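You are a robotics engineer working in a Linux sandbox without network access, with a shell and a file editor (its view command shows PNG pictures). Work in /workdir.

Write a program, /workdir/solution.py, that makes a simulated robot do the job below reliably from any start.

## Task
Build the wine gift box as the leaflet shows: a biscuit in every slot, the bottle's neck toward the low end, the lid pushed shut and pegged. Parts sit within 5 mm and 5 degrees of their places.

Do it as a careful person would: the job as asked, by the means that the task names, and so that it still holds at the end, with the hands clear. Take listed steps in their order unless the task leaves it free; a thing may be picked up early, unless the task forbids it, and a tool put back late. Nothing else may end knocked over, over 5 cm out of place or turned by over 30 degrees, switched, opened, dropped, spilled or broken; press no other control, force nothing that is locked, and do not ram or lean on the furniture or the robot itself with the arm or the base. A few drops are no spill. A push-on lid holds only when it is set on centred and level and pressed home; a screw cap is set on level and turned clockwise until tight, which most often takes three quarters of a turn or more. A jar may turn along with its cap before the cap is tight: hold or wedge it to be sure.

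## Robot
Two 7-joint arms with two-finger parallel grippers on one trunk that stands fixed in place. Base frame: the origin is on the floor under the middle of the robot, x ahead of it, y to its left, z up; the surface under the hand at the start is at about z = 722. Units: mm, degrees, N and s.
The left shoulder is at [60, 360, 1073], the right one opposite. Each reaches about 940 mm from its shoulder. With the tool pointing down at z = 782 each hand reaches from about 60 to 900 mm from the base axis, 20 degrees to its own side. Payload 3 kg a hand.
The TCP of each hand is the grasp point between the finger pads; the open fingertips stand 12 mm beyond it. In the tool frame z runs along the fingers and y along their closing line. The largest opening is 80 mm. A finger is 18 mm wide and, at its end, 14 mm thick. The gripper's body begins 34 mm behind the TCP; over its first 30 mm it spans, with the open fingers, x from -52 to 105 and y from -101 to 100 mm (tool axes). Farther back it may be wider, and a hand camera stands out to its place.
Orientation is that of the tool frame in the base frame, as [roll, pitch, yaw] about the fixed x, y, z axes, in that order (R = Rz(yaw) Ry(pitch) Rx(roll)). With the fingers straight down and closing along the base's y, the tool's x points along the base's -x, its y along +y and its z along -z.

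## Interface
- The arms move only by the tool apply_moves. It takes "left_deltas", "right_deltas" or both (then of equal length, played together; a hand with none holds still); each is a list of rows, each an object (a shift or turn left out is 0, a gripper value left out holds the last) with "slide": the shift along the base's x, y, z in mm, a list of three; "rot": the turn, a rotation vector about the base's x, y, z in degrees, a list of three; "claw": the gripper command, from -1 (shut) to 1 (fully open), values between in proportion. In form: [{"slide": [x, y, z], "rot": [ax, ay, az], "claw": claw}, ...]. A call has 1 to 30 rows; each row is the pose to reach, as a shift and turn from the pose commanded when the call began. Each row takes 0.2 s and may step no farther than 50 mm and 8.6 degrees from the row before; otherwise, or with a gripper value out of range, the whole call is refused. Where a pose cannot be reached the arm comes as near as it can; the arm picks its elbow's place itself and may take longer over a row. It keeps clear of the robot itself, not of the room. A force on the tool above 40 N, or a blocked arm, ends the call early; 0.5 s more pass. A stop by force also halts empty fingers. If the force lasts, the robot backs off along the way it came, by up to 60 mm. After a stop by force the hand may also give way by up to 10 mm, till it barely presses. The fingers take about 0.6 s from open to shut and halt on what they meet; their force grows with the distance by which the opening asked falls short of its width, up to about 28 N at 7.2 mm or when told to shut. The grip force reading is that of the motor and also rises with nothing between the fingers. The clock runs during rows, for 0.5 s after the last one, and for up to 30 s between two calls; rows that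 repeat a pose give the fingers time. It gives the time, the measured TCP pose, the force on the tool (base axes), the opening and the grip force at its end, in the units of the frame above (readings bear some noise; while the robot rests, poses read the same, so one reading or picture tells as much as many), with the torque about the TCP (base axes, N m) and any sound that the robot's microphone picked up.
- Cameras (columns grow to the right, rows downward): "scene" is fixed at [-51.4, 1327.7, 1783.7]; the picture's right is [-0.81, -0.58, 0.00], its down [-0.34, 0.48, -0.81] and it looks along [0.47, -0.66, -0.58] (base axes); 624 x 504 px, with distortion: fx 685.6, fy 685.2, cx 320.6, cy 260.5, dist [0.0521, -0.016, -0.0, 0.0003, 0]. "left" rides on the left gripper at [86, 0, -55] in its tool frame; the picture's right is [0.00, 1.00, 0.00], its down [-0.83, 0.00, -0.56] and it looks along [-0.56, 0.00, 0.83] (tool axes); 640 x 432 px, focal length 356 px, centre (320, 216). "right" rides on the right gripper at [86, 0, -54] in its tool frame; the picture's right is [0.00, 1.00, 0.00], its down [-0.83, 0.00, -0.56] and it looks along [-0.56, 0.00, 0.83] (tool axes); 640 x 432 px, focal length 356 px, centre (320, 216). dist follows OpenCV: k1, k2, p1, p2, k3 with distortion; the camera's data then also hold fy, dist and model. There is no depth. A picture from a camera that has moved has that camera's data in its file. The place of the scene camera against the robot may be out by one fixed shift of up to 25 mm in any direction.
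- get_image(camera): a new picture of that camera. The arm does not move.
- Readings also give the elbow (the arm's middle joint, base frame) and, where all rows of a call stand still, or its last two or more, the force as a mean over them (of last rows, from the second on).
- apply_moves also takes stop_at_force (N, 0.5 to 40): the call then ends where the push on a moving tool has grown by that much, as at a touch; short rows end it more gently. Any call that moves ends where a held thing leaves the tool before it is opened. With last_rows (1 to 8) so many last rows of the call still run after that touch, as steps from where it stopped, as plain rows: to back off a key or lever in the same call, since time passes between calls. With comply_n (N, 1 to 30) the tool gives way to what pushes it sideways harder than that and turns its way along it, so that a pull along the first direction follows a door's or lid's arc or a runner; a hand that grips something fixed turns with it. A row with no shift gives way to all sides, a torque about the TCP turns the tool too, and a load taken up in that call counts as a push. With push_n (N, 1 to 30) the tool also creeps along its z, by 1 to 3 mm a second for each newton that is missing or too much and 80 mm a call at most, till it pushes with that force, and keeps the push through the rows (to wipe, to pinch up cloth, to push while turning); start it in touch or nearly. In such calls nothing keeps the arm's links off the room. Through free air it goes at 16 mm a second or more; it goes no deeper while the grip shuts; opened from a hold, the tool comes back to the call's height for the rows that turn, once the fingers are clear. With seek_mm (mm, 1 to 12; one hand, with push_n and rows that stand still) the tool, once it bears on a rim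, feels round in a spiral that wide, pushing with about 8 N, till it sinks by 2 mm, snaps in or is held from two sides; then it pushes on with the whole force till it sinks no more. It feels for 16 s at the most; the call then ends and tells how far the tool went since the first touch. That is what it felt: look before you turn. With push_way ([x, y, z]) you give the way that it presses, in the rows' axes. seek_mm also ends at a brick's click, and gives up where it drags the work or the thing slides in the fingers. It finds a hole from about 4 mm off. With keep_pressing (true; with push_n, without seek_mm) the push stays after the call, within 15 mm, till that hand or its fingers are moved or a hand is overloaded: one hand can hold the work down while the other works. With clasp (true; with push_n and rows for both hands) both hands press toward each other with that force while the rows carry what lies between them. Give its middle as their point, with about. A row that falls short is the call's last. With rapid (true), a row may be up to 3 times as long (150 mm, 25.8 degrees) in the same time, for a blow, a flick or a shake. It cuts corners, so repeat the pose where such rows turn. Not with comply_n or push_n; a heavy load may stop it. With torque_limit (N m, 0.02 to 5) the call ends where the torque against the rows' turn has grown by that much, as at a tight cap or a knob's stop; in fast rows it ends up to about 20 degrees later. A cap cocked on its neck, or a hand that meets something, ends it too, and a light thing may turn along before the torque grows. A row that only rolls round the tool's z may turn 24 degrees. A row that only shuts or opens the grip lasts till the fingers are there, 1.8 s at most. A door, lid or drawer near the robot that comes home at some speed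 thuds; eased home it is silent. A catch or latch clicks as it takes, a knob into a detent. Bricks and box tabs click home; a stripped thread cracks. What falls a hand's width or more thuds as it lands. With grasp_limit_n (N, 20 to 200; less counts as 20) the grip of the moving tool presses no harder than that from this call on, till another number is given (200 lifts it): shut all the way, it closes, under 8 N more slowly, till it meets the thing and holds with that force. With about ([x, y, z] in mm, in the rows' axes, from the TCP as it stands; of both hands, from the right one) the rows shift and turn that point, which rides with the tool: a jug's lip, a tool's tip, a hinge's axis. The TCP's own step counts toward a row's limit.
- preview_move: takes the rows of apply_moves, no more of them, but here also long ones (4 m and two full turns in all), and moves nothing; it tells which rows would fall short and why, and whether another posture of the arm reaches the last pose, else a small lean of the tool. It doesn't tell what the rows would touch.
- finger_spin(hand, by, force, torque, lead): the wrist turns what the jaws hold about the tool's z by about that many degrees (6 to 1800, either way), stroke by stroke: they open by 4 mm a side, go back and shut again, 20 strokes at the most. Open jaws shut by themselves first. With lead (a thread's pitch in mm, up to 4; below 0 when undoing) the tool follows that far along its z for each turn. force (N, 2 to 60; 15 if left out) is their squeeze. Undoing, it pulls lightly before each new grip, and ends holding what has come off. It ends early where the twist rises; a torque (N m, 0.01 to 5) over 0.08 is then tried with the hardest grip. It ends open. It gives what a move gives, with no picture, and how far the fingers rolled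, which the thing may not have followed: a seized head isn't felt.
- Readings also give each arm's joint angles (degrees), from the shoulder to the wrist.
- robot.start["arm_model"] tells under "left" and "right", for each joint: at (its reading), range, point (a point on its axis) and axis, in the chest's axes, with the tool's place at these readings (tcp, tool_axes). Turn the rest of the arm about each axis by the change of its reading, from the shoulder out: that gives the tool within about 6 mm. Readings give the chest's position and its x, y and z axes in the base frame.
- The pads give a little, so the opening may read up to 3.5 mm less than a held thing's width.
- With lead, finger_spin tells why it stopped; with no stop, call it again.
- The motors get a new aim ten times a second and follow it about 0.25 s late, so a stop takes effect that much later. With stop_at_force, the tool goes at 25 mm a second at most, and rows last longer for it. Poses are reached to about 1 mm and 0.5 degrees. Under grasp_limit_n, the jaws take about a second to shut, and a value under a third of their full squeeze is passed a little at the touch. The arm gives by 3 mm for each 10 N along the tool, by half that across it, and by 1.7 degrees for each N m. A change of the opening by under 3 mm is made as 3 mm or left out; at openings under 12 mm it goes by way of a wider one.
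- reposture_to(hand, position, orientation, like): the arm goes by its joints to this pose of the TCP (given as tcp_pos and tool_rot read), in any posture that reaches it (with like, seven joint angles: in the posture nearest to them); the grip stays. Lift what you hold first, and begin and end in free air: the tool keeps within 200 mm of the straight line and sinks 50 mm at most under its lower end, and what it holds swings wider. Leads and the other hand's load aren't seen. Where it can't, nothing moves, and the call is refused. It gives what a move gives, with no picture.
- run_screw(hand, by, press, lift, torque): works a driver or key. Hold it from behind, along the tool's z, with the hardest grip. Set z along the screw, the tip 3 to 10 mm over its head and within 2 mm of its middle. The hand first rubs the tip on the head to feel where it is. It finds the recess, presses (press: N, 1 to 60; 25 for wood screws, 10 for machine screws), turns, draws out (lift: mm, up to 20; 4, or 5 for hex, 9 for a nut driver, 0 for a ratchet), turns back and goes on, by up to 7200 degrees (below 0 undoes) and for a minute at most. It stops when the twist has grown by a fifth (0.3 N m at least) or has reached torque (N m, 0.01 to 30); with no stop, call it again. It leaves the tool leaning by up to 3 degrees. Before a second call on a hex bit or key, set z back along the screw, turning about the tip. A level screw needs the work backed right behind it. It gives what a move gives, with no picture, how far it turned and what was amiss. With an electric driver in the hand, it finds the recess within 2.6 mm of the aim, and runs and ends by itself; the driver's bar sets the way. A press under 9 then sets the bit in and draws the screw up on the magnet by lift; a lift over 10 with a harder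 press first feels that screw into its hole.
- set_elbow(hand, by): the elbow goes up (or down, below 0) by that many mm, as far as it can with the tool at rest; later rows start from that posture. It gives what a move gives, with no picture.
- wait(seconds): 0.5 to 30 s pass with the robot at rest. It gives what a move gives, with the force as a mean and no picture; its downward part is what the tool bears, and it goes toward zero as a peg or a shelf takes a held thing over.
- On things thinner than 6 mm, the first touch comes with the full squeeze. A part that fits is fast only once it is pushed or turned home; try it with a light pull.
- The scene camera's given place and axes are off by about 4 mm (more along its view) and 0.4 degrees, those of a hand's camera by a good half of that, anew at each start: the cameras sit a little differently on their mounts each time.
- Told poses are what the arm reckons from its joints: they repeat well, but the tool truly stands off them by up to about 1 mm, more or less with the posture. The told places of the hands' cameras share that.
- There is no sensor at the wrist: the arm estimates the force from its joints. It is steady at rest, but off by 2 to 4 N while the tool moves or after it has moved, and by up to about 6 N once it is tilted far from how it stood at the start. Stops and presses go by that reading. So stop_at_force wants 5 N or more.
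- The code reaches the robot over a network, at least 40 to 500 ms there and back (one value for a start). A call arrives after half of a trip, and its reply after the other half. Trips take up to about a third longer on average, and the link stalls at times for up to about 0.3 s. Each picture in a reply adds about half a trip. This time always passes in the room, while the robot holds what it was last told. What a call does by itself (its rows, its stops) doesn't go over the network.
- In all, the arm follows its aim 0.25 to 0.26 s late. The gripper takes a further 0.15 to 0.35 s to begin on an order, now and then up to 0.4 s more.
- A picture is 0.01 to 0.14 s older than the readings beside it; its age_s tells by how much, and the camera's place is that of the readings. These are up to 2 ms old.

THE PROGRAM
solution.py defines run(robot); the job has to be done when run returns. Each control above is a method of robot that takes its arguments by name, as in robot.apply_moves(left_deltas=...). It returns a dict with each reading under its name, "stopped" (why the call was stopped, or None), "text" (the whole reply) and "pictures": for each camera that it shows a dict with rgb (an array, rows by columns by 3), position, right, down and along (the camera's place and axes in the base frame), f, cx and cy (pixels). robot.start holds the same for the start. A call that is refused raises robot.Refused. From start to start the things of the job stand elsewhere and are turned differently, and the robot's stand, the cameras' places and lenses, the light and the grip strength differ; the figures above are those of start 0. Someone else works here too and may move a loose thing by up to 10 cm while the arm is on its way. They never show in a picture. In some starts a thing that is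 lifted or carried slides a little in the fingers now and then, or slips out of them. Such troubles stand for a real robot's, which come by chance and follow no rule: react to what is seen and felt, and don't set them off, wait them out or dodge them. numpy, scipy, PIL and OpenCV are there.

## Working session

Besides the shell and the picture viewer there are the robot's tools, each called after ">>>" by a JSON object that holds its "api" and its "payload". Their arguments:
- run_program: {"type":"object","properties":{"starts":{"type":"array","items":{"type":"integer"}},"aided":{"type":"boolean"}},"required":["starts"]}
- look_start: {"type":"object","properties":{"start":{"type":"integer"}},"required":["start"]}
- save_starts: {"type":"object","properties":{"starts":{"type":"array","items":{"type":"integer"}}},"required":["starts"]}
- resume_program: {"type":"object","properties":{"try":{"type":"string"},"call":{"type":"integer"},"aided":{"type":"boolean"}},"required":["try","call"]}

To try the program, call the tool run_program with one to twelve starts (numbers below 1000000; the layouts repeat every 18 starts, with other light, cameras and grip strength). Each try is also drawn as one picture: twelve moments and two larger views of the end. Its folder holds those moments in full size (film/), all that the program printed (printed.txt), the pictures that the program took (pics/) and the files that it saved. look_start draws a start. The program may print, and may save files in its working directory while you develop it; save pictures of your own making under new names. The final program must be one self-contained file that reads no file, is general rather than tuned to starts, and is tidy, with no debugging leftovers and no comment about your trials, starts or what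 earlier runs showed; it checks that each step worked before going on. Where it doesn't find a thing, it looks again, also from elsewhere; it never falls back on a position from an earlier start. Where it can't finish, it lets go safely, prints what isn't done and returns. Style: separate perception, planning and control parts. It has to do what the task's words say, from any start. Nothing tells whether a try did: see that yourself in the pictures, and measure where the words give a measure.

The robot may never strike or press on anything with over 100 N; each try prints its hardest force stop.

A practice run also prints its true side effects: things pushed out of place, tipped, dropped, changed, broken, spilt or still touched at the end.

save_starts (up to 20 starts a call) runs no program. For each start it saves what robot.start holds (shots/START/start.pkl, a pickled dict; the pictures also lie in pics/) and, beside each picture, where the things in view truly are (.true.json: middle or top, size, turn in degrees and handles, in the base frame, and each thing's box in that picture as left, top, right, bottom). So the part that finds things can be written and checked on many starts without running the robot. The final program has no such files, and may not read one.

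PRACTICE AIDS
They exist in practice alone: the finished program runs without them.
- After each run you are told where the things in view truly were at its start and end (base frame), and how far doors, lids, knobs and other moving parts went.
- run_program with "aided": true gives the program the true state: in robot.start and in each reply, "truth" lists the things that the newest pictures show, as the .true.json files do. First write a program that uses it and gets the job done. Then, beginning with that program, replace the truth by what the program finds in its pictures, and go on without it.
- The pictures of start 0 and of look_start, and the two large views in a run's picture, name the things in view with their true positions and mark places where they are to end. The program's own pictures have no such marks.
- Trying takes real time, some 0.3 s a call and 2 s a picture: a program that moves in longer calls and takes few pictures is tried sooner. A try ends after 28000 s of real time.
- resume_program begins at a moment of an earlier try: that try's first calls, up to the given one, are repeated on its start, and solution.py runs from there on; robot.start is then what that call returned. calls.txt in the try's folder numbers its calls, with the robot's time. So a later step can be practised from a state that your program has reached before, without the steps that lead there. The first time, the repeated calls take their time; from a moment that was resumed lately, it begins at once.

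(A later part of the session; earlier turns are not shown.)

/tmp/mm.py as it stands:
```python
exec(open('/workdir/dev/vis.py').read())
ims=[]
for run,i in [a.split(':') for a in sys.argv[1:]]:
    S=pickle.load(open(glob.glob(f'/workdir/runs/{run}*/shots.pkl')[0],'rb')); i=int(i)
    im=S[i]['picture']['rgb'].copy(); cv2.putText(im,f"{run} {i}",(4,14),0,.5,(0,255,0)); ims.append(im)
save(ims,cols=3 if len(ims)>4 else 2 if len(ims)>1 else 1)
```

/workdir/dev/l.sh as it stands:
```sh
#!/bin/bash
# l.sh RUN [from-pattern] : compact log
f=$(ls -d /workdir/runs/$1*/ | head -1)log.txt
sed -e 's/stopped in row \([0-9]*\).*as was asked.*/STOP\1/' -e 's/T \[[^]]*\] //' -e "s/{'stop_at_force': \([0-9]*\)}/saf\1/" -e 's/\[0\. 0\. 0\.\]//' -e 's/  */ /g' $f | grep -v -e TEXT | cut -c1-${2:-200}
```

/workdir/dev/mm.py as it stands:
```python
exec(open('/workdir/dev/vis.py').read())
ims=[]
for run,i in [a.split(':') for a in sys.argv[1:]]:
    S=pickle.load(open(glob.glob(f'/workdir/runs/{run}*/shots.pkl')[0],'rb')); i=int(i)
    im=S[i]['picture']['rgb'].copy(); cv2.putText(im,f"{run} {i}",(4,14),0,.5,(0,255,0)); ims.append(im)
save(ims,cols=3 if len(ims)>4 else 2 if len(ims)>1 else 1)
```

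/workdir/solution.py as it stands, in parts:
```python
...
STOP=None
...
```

>>> {"api": "run_program", "payload": {"starts": [50,51,52,53,54,55], "aided": true}}

```text
start 50: the program ran to its end; ended at 289 s after 136 calls; force stops 0; side effects: none; picture: runs/028_start50/film.png
truly, at the start (base frame, mm): beech biscuit middle [675.0, 305.0, 749.0], turned 0.0 degrees; beech biscuit middle [675.0, 271.0, 749.0], turned 0.0 degrees; beech biscuit middle [675.0, 237.0, 749.0], turned 0.0 degrees; beech biscuit middle [675.0, 203.0, 749.0], turned 0.0 degrees; beech biscuit middle [675.0, 169.0, 749.0], turned 0.0 degrees; beech biscuit middle [675.0, 135.0, 749.0], turned 0.0 degrees; trimmed box side middle [725.0, 384.0, 779.0], turned 0.0 degrees; trimmed box side middle [725.0, 439.0, 779.0], turned 0.0 degrees; tall box end middle [650.0, 498.0, 779.0], turned 0.0 degrees; low box end middle [800.0, 498.0, 771.0], turned 0.0 degrees; walnut body yoke middle [650.0, 555.0, 754.0], turned 0.0 degrees; walnut neck yoke middle [800.0, 555.0, 761.0], turned 0.0 degrees; small wine bottle middle [725.0, -25.0, 769.0], turned 0.0 degrees; thin pine lid middle [725.0, -145.0, 759.0], turned 0.0 degrees; red lid peg middle [596.0, 241.0, 750.0], turned 77.0 degrees; gift box parts board middle [725.0, 190.0, 743.0], turned -90.0 degrees
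truly, at the end (base frame, mm): beech biscuit middle [675.0, 305.0, 749.0], turned 0.0 degrees; beech biscuit middle [675.0, 271.0, 749.0], turned 0.0 degrees; beech biscuit middle [675.0, 237.0, 749.0], turned 0.0 degrees; beech biscuit middle [675.0, 203.0, 749.0], turned 0.0 degrees; beech biscuit middle [747.0, 122.0, 763.0], turned -41.0 degrees; trimmed box side middle [681.0, 669.0, 767.0], turned 0.0 degrees; trimmed box side middle [725.0, 439.0, 779.0], turned 0.0 degrees; tall box end middle [650.0, 498.0, 779.0], turned 0.0 degrees; low box end middle [800.0, 498.0, 771.0], turned 0.0 degrees; walnut body yoke middle [650.0, 555.0, 754.0], turned 0.0 degrees; walnut neck yoke middle [800.0, 555.0, 761.0], turned 0.0 degrees; small wine bottle middle [725.0, -25.0, 769.0], turned 0.0 degrees; thin pine lid middle [725.0, -145.0, 759.0], turned 0.0 degrees; red lid peg middle [596.0, 241.0, 750.0], turned 77.0 degrees; gift box parts board middle [725.0, 190.0, 743.0], turned -90.0 degrees
plan {'biscuit 1': [3.5], 'biscuit 2': [2.6], 'biscuit 3': [3.1], 'biscuit 4': [4.2], 'biscuit 5': [2.3], 'biscuit 6': [2.9]}
Trying again: the biscuit 1 slipped out of the fingers.
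Trying again: the biscuit 1 is not where it was thought to be.
Trying again: the biscuit 1 is not where it was thought to be.
Trying again: the biscuit 1 is not where it was thought to be.
Trying again: the biscuit 1 is not where it was thought to be.
Trying again: the biscuit 1 is not where it was thought to be.
Stopped: the biscuit 1 could not be put in its place. Not done: biscuit_1, biscuit_2, biscuit_3, biscuit_4, biscuit_5, biscuit_6, far_side, near_side, tall_end, low_end, body_yoke, neck_yoke, bottle, start_lid, shut_lid, peg.
real 377 calls 136 pictures 35

start 51: the program ran to its end; ended at 299 s after 140 calls; force stops 0; side effects: none; picture: runs/028_start51/film.png
truly, at the start (base frame, mm): beech biscuit middle [675.0, 305.0, 749.0], turned 0.0 degrees; beech biscuit middle [675.0, 271.0, 749.0], turned 0.0 degrees; beech biscuit middle [675.0, 237.0, 749.0], turned 0.0 degrees; beech biscuit middle [675.0, 203.0, 749.0], turned 0.0 degrees; beech biscuit middle [675.0, 169.0, 749.0], turned 0.0 degrees; beech biscuit middle [675.0, 135.0, 749.0], turned 0.0 degrees; trimmed box side middle [725.0, 384.0, 779.0], turned 0.0 degrees; trimmed box side middle [725.0, 439.0, 779.0], turned 0.0 degrees; tall box end middle [650.0, 498.0, 779.0], turned 0.0 degrees; low box end middle [800.0, 498.0, 771.0], turned 0.0 degrees; walnut body yoke middle [650.0, 555.0, 754.0], turned 0.0 degrees; walnut neck yoke middle [800.0, 555.0, 761.0], turned 0.0 degrees; small wine bottle middle [725.0, -25.0, 769.0], turned 0.0 degrees; thin pine lid middle [725.0, -145.0, 759.0], turned 0.0 degrees; red lid peg middle [619.0, 262.0, 750.0], turned 11.0 degrees
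truly, at the end (base frame, mm): beech biscuit middle [675.0, 305.0, 749.0], turned 0.0 degrees; beech biscuit middle [675.0, 271.0, 749.0], turned 0.0 degrees; beech biscuit middle [675.0, 237.0, 749.0], turned 0.0 degrees; beech biscuit middle [675.0, 203.0, 749.0], turned 0.0 degrees; beech biscuit middle [675.0, 169.0, 749.0], turned 0.0 degrees; beech biscuit middle [698.0, 129.0, 761.0], turned -13.0 degrees; trimmed box side middle [680.0, 669.0, 767.0], turned 0.0 degrees; trimmed box side middle [725.0, 438.0, 779.0], turned 0.0 degrees; tall box end middle [650.0, 498.0, 779.0], turned 0.0 degrees; low box end middle [800.0, 498.0, 771.0], turned 0.0 degrees; walnut neck yoke middle [800.0, 555.0, 761.0], turned 0.0 degrees; small wine bottle middle [725.0, -25.0, 769.0], turned 0.0 degrees; thin pine lid middle [725.0, -145.0, 759.0], turned 0.0 degrees; red lid peg middle [619.0, 262.0, 750.0], turned 11.0 degrees; gift box parts board middle [725.0, 190.0, 743.0], turned -90.0 degrees
plan {'biscuit 1': [2.5], 'biscuit 2': [4.4], 'biscuit 3': [2.4], 'biscuit 4': [2.9], 'biscuit 5': [1.7], 'biscuit 6': [2.4]}
Trying again: the biscuit 1 slipped out of the fingers.
Trying again: the biscuit 1 is not where it was thought to be.
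solution.py:1691: UserWarning: Gimbal lock detected. Setting third angle to zero since it is not possible to uniquely determine all angles.
  Insertion(self, hand, self.pick(hand, part, self.kit.perches(part))).set_down()
Trying again: the biscuit 1 is not where it was thought to be.
Trying again: the biscuit 1 is not where it was thought to be.
Trying again: there is no way to take the biscuit 1.
Trying again: there is no way to take the biscuit 1.
Stopped: the biscuit 1 could not be put in its place. Not done: biscuit_1, biscuit_2, biscuit_3, biscuit_4, biscuit_5, biscuit_6, far_side, near_side, tall_end, low_end, body_yoke, neck_yoke, bottle, start_lid, shut_lid, peg.
real 380 calls 140 pictures 37

start 52: the program ran to its end; ended at 927 s after 606 calls; force stops 0; side effects: none; picture: runs/028_start52/film.png
truly, at the start (base frame, mm): beech biscuit middle [675.0, 305.0, 749.0], turned 0.0 degrees; beech biscuit middle [675.0, 271.0, 749.0], turned 0.0 degrees; beech biscuit middle [675.0, 237.0, 749.0], turned 0.0 degrees; beech biscuit middle [675.0, 203.0, 749.0], turned 0.0 degrees; beech biscuit middle [675.0, 169.0, 749.0], turned 0.0 degrees; beech biscuit middle [675.0, 135.0, 749.0], turned 0.0 degrees; trimmed box side middle [725.0, 384.0, 779.0], turned 0.0 degrees; trimmed box side middle [725.0, 439.0, 779.0], turned 0.0 degrees; tall box end middle [650.0, 498.0, 779.0], turned 0.0 degrees; low box end middle [800.0, 498.0, 771.0], turned 0.0 degrees; walnut body yoke middle [650.0, 555.0, 754.0], turned 0.0 degrees; walnut neck yoke middle [800.0, 555.0, 761.0], turned 0.0 degrees; small wine bottle middle [725.0, -25.0, 769.0], turned 0.0 degrees; thin pine lid middle [725.0, -145.0, 759.0], turned 0.0 degrees; red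 lid peg middle [591.0, 281.0, 750.0], turned -87.0 degrees; plywood offcut middle [102.0, 850.0, 749.0], turned 3.0 degrees
truly, at the end (base frame, mm): beech biscuit middle [675.0, 305.0, 749.0], turned 0.0 degrees; beech biscuit middle [675.0, 271.0, 749.0], turned 0.0 degrees; beech biscuit middle [675.0, 237.0, 749.0], turned 0.0 degrees; beech biscuit middle [675.0, 203.0, 749.0], turned 0.0 degrees; beech biscuit middle [675.0, 169.0, 749.0], turned 0.0 degrees; beech biscuit middle [671.0, 473.0, 741.0], turned -2.0 degrees; trimmed box side middle [681.0, 669.0, 767.0], turned 0.0 degrees; trimmed box side middle [725.0, 438.0, 779.0], turned 0.0 degrees; tall box end middle [650.0, 498.0, 779.0], turned 0.0 degrees; low box end middle [800.0, 498.0, 771.0], turned 0.0 degrees; walnut body yoke middle [650.0, 555.0, 754.0], turned 0.0 degrees; walnut neck yoke middle [800.0, 555.0, 761.0], turned 0.0 degrees; small wine bottle middle [725.0, -25.0, 769.0], turned 0.0 degrees; thin pine lid middle [725.0, -145.0, 759.0], turned 0.0 degrees; red lid peg middle [591.0, 281.0, 750.0], turned -87.0 degrees; gift box parts board middle [725.0, 190.0, 743.0], turned -90.0 degrees
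plan {'biscuit 1': [3.1], 'biscuit 2': [2.4], 'biscuit 3': [4.2], 'biscuit 4': [4.8], 'biscuit 5': [3.7], 'biscuit 6': [4.8]}
Trying again: the biscuit 1 slipped out of the fingers.
Trying again: the biscuit 1 is not where it was thought to be.
solution.py:1691: UserWarning: Gimbal lock detected. Setting third angle to zero since it is not possible to uniquely determine all angles.
  Insertion(self, hand, self.pick(hand, part, self.kit.perches(part))).set_down()
Trying again: the biscuit 1 does not go in.
Trying again: the biscuit 1 does not go in.
Trying again: the biscuit 1 does not go in.
Trying again: the biscuit 1 does not go in.
Stopped: the biscuit 1 could not be put in its place. Not done: biscuit_1, biscuit_2, biscuit_3, biscuit_4, biscuit_5, biscuit_6, far_side, near_side, tall_end, low_end, body_yoke, neck_yoke, bottle, start_lid, shut_lid, peg.
real 1152 calls 606 pictures 141

start 53: the program ran to its end; ended at 351 s after 190 calls; force stops 0; side effects: none; picture: runs/028_start53/film.png
truly, at the start (base frame, mm): beech biscuit middle [675.0, 305.0, 749.0], turned 0.0 degrees; beech biscuit middle [675.0, 271.0, 749.0], turned 0.0 degrees; beech biscuit middle [675.0, 237.0, 749.0], turned 0.0 degrees; beech biscuit middle [675.0, 203.0, 749.0], turned 0.0 degrees; beech biscuit middle [675.0, 169.0, 749.0], turned 0.0 degrees; beech biscuit middle [675.0, 135.0, 749.0], turned 0.0 degrees; trimmed box side middle [725.0, 384.0, 779.0], turned 0.0 degrees; trimmed box side middle [725.0, 439.0, 779.0], turned 0.0 degrees; tall box end middle [650.0, 498.0, 779.0], turned 0.0 degrees; low box end middle [800.0, 498.0, 771.0], turned 0.0 degrees; walnut body yoke middle [650.0, 555.0, 754.0], turned 0.0 degrees; walnut neck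 yoke middle [800.0, 555.0, 761.0], turned 0.0 degrees; small wine bottle middle [725.0, -25.0, 769.0], turned 0.0 degrees; thin pine lid middle [725.0, -145.0, 759.0], turned 0.0 degrees; red lid peg middle [681.0, 347.0, 750.0], turned 170.0 degrees; gift box parts board middle [725.0, 190.0, 743.0], turned -90.0 degrees
truly, at the end (base frame, mm): beech biscuit middle [675.0, 305.0, 749.0], turned 0.0 degrees; beech biscuit middle [675.0, 271.0, 749.0], turned 0.0 degrees; beech biscuit middle [675.0, 237.0, 749.0], turned 0.0 degrees; beech biscuit middle [731.0, 106.0, 763.0], turned -1.0 degrees; beech biscuit middle [832.0, 105.0, 751.0], turned -90.0 degrees; trimmed box side middle [681.0, 669.0, 767.0], turned 0.0 degrees; trimmed box side middle [725.0, 438.0, 779.0], turned 0.0 degrees; tall box end middle [650.0, 498.0, 779.0], turned 0.0 degrees; low box end middle [800.0, 498.0, 771.0], turned 0.0 degrees; walnut body yoke middle [650.0, 555.0, 754.0], turned 0.0 degrees; walnut neck yoke middle [800.0, 555.0, 761.0], turned 0.0 degrees; small wine bottle middle [725.0, -25.0, 769.0], turned 0.0 degrees; thin pine lid middle [725.0, -145.0, 759.0], turned 0.0 degrees; red lid peg middle [681.0, 347.0, 750.0], turned 170.0 degrees; gift box parts board middle [725.0, 190.0, 743.0], turned -90.0 degrees
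plan {'biscuit 1': [4.1], 'biscuit 2': [3.4], 'biscuit 3': [3.2], 'biscuit 4': [4.5], 'biscuit 5': [4.9], 'biscuit 6': [4.6]}
Trying again: the biscuit 1 slipped out of the fingers.
Trying again: the biscuit 1 is not where it was thought to be.
Trying again: the biscuit 1 is not where it was thought to be.
Trying again: the biscuit 2 slipped out of the fingers.
Trying again: the biscuit 2 is not where it was thought to be.
Trying again: the biscuit 2 is not where it was thought to be.
Trying again: the biscuit 2 is not where it was thought to be.
Trying again: the biscuit 2 is not where it was thought to be.
Trying again: the biscuit 2 is not where it was thought to be.
Stopped: the biscuit 2 could not be put in its place. Not done: biscuit_2, biscuit_3, biscuit_4, biscuit_5, biscuit_6, far_side, near_side, tall_end, low_end, body_yoke, neck_yoke, bottle, start_lid, shut_lid, peg.
real 440 calls 190 pictures 48

start 54: the program ran to its end; ended at 1015 s after 598 calls; force stops 0; side effects: none; picture: runs/028_start54/film.png
truly, at the start (base frame, mm): beech biscuit middle [675.0, 305.0, 749.0], turned 0.0 degrees; beech biscuit middle [675.0, 271.0, 749.0], turned 0.0 degrees; beech biscuit middle [675.0, 237.0, 749.0], turned 0.0 degrees; beech biscuit middle [675.0, 203.0, 749.0], turned 0.0 degrees; beech biscuit middle [675.0, 169.0, 749.0], turned 0.0 degrees; beech biscuit middle [675.0, 135.0, 749.0], turned 0.0 degrees; trimmed box side middle [725.0, 384.0, 779.0], turned 0.0 degrees; trimmed box side middle [725.0, 439.0, 779.0], turned 0.0 degrees; tall box end middle [650.0, 498.0, 779.0], turned 0.0 degrees; low box end middle [800.0, 498.0, 771.0], turned 0.0 degrees; walnut body yoke middle [650.0, 555.0, 754.0], turned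 0.0 degrees; walnut neck yoke middle [800.0, 555.0, 761.0], turned 0.0 degrees; small wine bottle middle [725.0, -25.0, 769.0], turned 0.0 degrees; thin pine lid middle [725.0, -145.0, 759.0], turned 0.0 degrees; red lid peg middle [673.0, 56.0, 750.0], turned 46.0 degrees; gift box parts board middle [725.0, 190.0, 743.0], turned -90.0 degrees
truly, at the end (base frame, mm): beech biscuit middle [682.0, 302.0, 761.0], turned 12.0 degrees; beech biscuit middle [726.0, 277.0, 751.0], turned -91.0 degrees; beech biscuit middle [833.0, 275.0, 751.0], turned 89.0 degrees; beech biscuit middle [780.0, 54.0, 751.0], turned 179.0 degrees; beech biscuit middle [831.0, 103.0, 751.0], turned 89.0 degrees; trimmed box side middle [682.0, 669.0, 767.0], turned 0.0 degrees; trimmed box side middle [725.0, 438.0, 779.0], turned 0.0 degrees; tall box end middle [650.0, 498.0, 779.0], turned 0.0 degrees; low box end middle [800.0, 498.0, 771.0], turned 0.0 degrees; walnut body yoke middle [650.0, 555.0, 754.0], turned 0.0 degrees; walnut neck yoke middle [800.0, 555.0, 761.0], turned 0.0 degrees; small wine bottle middle [725.0, -25.0, 769.0], turned 0.0 degrees; thin pine lid middle [725.0, -145.0, 759.0], turned 0.0 degrees; gift box parts board middle [725.0, 190.0, 743.0], turned -90.0 degrees; slotted box bottom middle [778.0, 190.0, 743.0], turned -91.0 degrees; gift box leaflet middle [1024.0, 293.0, 855.0], turned -87.0 degrees
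plan {'biscuit 1': [3.6], 'biscuit 2': [3.5], 'biscuit 3': [2.1], 'biscuit 4': [3.0], 'biscuit 5': [3.5], 'biscuit 6': [2.4]}
Trying again: the biscuit 1 slipped out of the fingers.
Trying again: the biscuit 1 is not where it was thought to be.
Trying again: the biscuit 1 is not where it was thought to be.
Trying again: the biscuit 1 is not where it was thought to be.
solution.py:1691: UserWarning: Gimbal lock detected. Setting third angle to zero since it is not possible to uniquely determine all angles.
  Insertion(self, hand, self.pick(hand, part, self.kit.perches(part))).set_down()
Trying again: the biscuit 2 slipped out of the fingers.
Trying again: the biscuit 3 slipped out of the fingers.
Trying again: the biscuit 4 slipped out of the fingers.
Trying again: the biscuit 5 slipped out of the fingers.
Trying again: the biscuit 6 slipped out of the fingers.
Trying again: the biscuit 6 does not go in.
Trying again: the biscuit 6 does not go in.
real 1239 calls 598 pictures 129

start 55: the program ran to its end; ended at 558 s after 295 calls; force stops 0; side effects: none; picture: runs/028_start55/film.png
truly, at the start (base frame, mm): beech biscuit middle [675.0, 305.0, 749.0], turned 0.0 degrees; beech biscuit middle [675.0, 271.0, 749.0], turned 0.0 degrees; beech biscuit middle [675.0, 237.0, 749.0], turned 0.0 degrees; beech biscuit middle [675.0, 203.0, 749.0], turned 0.0 degrees; beech biscuit middle [675.0, 169.0, 749.0], turned 0.0 degrees; beech biscuit middle [675.0, 135.0, 749.0], turned 0.0 degrees; trimmed box side middle [725.0, 384.0, 779.0], turned 0.0 degrees; trimmed box side middle [725.0, 439.0, 779.0], turned 0.0 degrees; tall box end middle [650.0, 498.0, 779.0], turned 0.0 degrees; low box end middle [800.0, 498.0, 771.0], turned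 0.0 degrees; walnut body yoke middle [650.0, 555.0, 754.0], turned 0.0 degrees; walnut neck yoke middle [800.0, 555.0, 761.0], turned 0.0 degrees; small wine bottle middle [725.0, -25.0, 769.0], turned 0.0 degrees; thin pine lid middle [725.0, -145.0, 759.0], turned 0.0 degrees; red lid peg middle [569.0, 295.0, 750.0], turned 144.0 degrees; gift box parts board middle [725.0, 190.0, 743.0], turned -90.0 degrees
truly, at the end (base frame, mm): beech biscuit middle [675.0, 305.0, 749.0], turned 0.0 degrees; beech biscuit middle [675.0, 271.0, 749.0], turned 0.0 degrees; beech biscuit middle [840.0, 281.0, 751.0], turned 89.0 degrees; beech biscuit middle [731.0, 113.0, 751.0], turned -91.0 degrees; beech biscuit middle [788.0, 62.0, 752.0], turned -1.0 degrees; beech biscuit middle [838.0, 110.0, 751.0], turned -91.0 degrees; trimmed box side middle [681.0, 669.0, 767.0], turned 0.0 degrees; trimmed box side middle [725.0, 439.0, 779.0], turned 0.0 degrees; tall box end middle [650.0, 498.0, 779.0], turned 0.0 degrees; low box end middle [800.0, 498.0, 771.0], turned 0.0 degrees; walnut body yoke middle [650.0, 555.0, 754.0], turned 0.0 degrees; walnut neck yoke middle [800.0, 555.0, 761.0], turned 0.0 degrees; small wine bottle middle [725.0, -25.0, 769.0], turned 0.0 degrees; thin pine lid middle [725.0, -145.0, 759.0], turned 0.0 degrees; red lid peg middle [569.0, 295.0, 750.0], turned 144.0 degrees; gift box parts board middle [725.0, 190.0, 743.0], turned -90.0 degrees
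plan {'biscuit 1': [3.5], 'biscuit 2': [3.0], 'biscuit 3': [3.2], 'biscuit 4': [4.0], 'biscuit 5': [4.7], 'biscuit 6': [4.9]}
Trying again: the biscuit 1 slipped out of the fingers.
Trying again: the biscuit 1 is not where it was thought to be.
Trying again: the biscuit 2 slipped out of the fingers.
Trying again: the biscuit 3 slipped out of the fingers.
solution.py:1691: UserWarning: Gimbal lock detected. Setting third angle to zero since it is not possible to uniquely determine all angles.
  Insertion(self, hand, self.pick(hand, part, self.kit.perches(part))).set_down()
Trying again: the biscuit 4 slipped out of the fingers.
Trying again: there is no way to take the biscuit 5.
Trying again: there is no way to take the biscuit 5.
Trying again: there is no way to take the biscuit 5.
Trying again: there is no way to take the biscuit 5.
Trying again: there is no way to take the biscuit 5.
Trying again: there is no way to take the biscuit 5.
Stopped: the biscuit 5 could not be put in its place. Not done: biscuit_5, biscuit_6, far_side, near_side, tall_end, low_end, body_yoke, neck_yoke, bottle, start_lid, shut_lid, peg.
real 669 calls 295 pictures 63
```

```bash
cd /workdir; cat > dev/d.sh <<'EOF'
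#!/bin/bash
# d.sh RUN [N lines] [skip] : what happened after the drops
bash /workdir/dev/l.sh $1 400 | sed -n '/DROP\|slipped/,$p' | grep -e DROP -e '>>' -e 'fit find' -e '^grip' -e 'fit [blnftp][a-z ]*[0-9]* \[' -e '^==' -e STOP -e ' -1.0 ->' -e attempt -e 'fit seated' -e picture ${4:+-e $4} | grep -v -e 'fit bottom' -e 'fit register' | sed -e 's/ doubt \[[^]]*\]//; s/ q4,7.*STOP/ STOP/; s/ q4,7.*//; s/ lag \[[^]]*\]//; s/\(\.[0-9]\)[0-9]*/\1/g; s/\[ /[/g; s/-*0\. /0 /g; s/Trying again: //; s/^#[0-9]* picture \([0-9]*\) left/p\1/; s/^#[0-9]* picture \([0-9]*\) right/r\1/' | awk '/^[pr][0-9]+$/{printf "%s ",$0;next}{print}' | cut -c1-140 | tail -n +${3:-1} | head -${2:-30}
EOF
for s in 50 51; do echo == $s; bash dev/d.sh 028_start$s 26; done
```

```text
== 50
 DROP biscuit 1 [771.2 117.0 773.1 0.1 -0.1 124.9]
#79 t172.5 l n1 [0 0 0.] -1.0 -> [769.3 119.4 790.7] [-179.7 24.9 125. ] F [-0.9 0.9 0.9] gap 0.0 24.4
>> the biscuit 1 slipped out of the fingers.
p20 p21  fit find biscuit 1 [718.3 99.2 763.4 0.0 -0.0 90 ] 33/48
 fit find biscuit 1 [722.6 102.2 752.8 0.0 -0.0 179.5] 24/40
grip biscuit 1 [718.3 102.1 781.1 -0.0 -24.9 -89.9] [831.3 108.2 768.4 0 -25. -90.0]
p22  fit biscuit 1 [0.0 -1.6 -0.0 0 0 0.3] 10/12
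#92 t199.7 l n1 [0 0 0.] -1.0 -> [719.7 101.6 781.2] [-179.9 24.9 90.5] F [1.8 -0.5 -0.2] gap 0.0 24.0
>> the biscuit 1 is not where it was thought to be.
p23 p24  fit find biscuit 1 [749.3 119.2 763.0 0.4 0.5 129.7 ] 31/48
 fit find biscuit 1 [788.7 -2.3 755.0 -0.1 -0.0 78.1] 20/36
grip biscuit 1 [747.4 121.7 780.6 -0.5 -25.5 -50.0] [831.3 108.2 768.4 0 -25. -90.0]
p25  fit biscuit 1 [0 -2.3 0.0 0 0 0.0] 3/12
>> the biscuit 1 is not where it was thought to be.
p26 p27  fit find biscuit 1 [747.5 121.2 763.0 -0.2 -0.2 -45.0] 31/40
 fit find biscuit 1 [750.3 123.5 752.5 0.1 -0.0 -131.7] 20/40
grip biscuit 1 [745.4 123.4 780.7 -0.2 -25.2 -44.9] [831.3 108.2 768.4 0 -25. -90.0]
p28  fit biscuit 1 [-0.0 -0.6 0.0 0 0 0.2] 6/12
>> the biscuit 1 is not where it was thought to be.
p29 p30  fit find biscuit 1 [746.6 122.3 763.2 -1.1 0.5 136.1] 36/40
 fit find biscuit 1 [750.7 123.8 753. -0.1 0.0 48.6] 23/40
grip biscuit 1 [744.1 124.2 780.9 1.2 -25.5 -44.3] [831.3 108.2 768.4 0 -25. -90.0]
p31  fit biscuit 1 [-0.0 -0.3 0.0 0 0 0.2] 6/12
>> the biscuit 1 is not where it was thought to be.
p32 p33  fit find biscuit 1 [746.3 122.5 763.5 -1.7 0.5 136.8] 36/40
 fit find biscuit 1 [727.0 113.4 751.2 -0.1 0.0 -5.5 ] 24/40
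== 51
 DROP biscuit 1 [724.6 124.7 772.6 -0.2 -0.1 151.6]
#79 t178.7 l n1 [0 0 0.] -1.0 -> [723. 126.5 790.7] [179.8 24.8 151.7] F [-1.9 -0.4 -0.4] gap 0.0 18.0
>> the biscuit 1 slipped out of the fingers.
p20 p21  fit find biscuit 1 [714.6 92.4 761.2 0.1 0.0 84.1] 32/48
 fit find biscuit 1 [800.6 -6.8 734.9 -0.5 -0.0 77.6] 19/38
grip biscuit 1 [715.0 95.4 778.9 -0.1 -25.0 -95.7] [831.5 107.5 767.8 0 -25. -89.6]
p22  fit biscuit 1 [-0.0 -2.8 -0.0 0 0 -0.0] 5/12
>> the biscuit 1 is not where it was thought to be.
p23 p24  fit find biscuit 1 [714.6 92.0 761.0 -0.7 -0.0 83.9 ] 29/48
 fit find biscuit 1 [721.9 101.1 752.3 0.4 0.0 169.8] 27/40
grip biscuit 1 [721.9 101.2 762.6 -0.4 -0.0 -10.1] [684.1 428.9 834.5 89.8 90 0 ]
p25  fit biscuit 1 [-1.5 3.3 -0.2 0 0 -0.8] 12/20
p26  fit biscuit 1 [-0.5 2.6 0 0 0 -0.4] 9/20
>> the biscuit 1 is not where it was thought to be.
p27 p28  fit find biscuit 1 [825.2 103.3 747.7 -2.3 0.1 90.6] 25/32
 fit find biscuit 1 [721.7 100.3 752.7 -0.3 0.1 -175.1] 20/40
grip biscuit 1 [824.4 106.3 765.4 -2.6 25.1 89.5] [831.5 107.5 767.8 0 25. 90.3]
p29  fit biscuit 1 [0.0 -5.6 0.0 0 0 -0.1] 13/16
p30  fit biscuit 1 [0.1 -0.3 0.1 0 0 -0.2] 16/16
#116 t249.4 l n1 [0 0 0.] -1.0 -> [830.8 106.1 766.5] [-177.5 -24.9 -91.1] F [-0.5 -1. 2.8] gap 0.0 17.5
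>> the biscuit 1 is not where it was thought to be.
p31 p32  fit find biscuit 1 [967.8 233.1 730.6 0.0 0.1 -66.5] 38/48
 fit find biscuit 1 [966.5 217.8 735.4 1.4 -0.1 176.1] 32/40
>> there is no way to take the biscuit 1.
p33 p34 p35 p36  fit find biscuit 1 [969.0 236.1 731.6 -12.7 -1.1 112.0] 41/48
 fit find biscuit 1 [972.3 192.8 735.3 -0.4 0.0 6.4] 31/40
```

```bash
cd /workdir; python3 dev/mm.py 028_start50:20 028_start50:21 028_start50:28 028_start51:20 028_start51:21 028_start51:24
```

```text
(no output)
```

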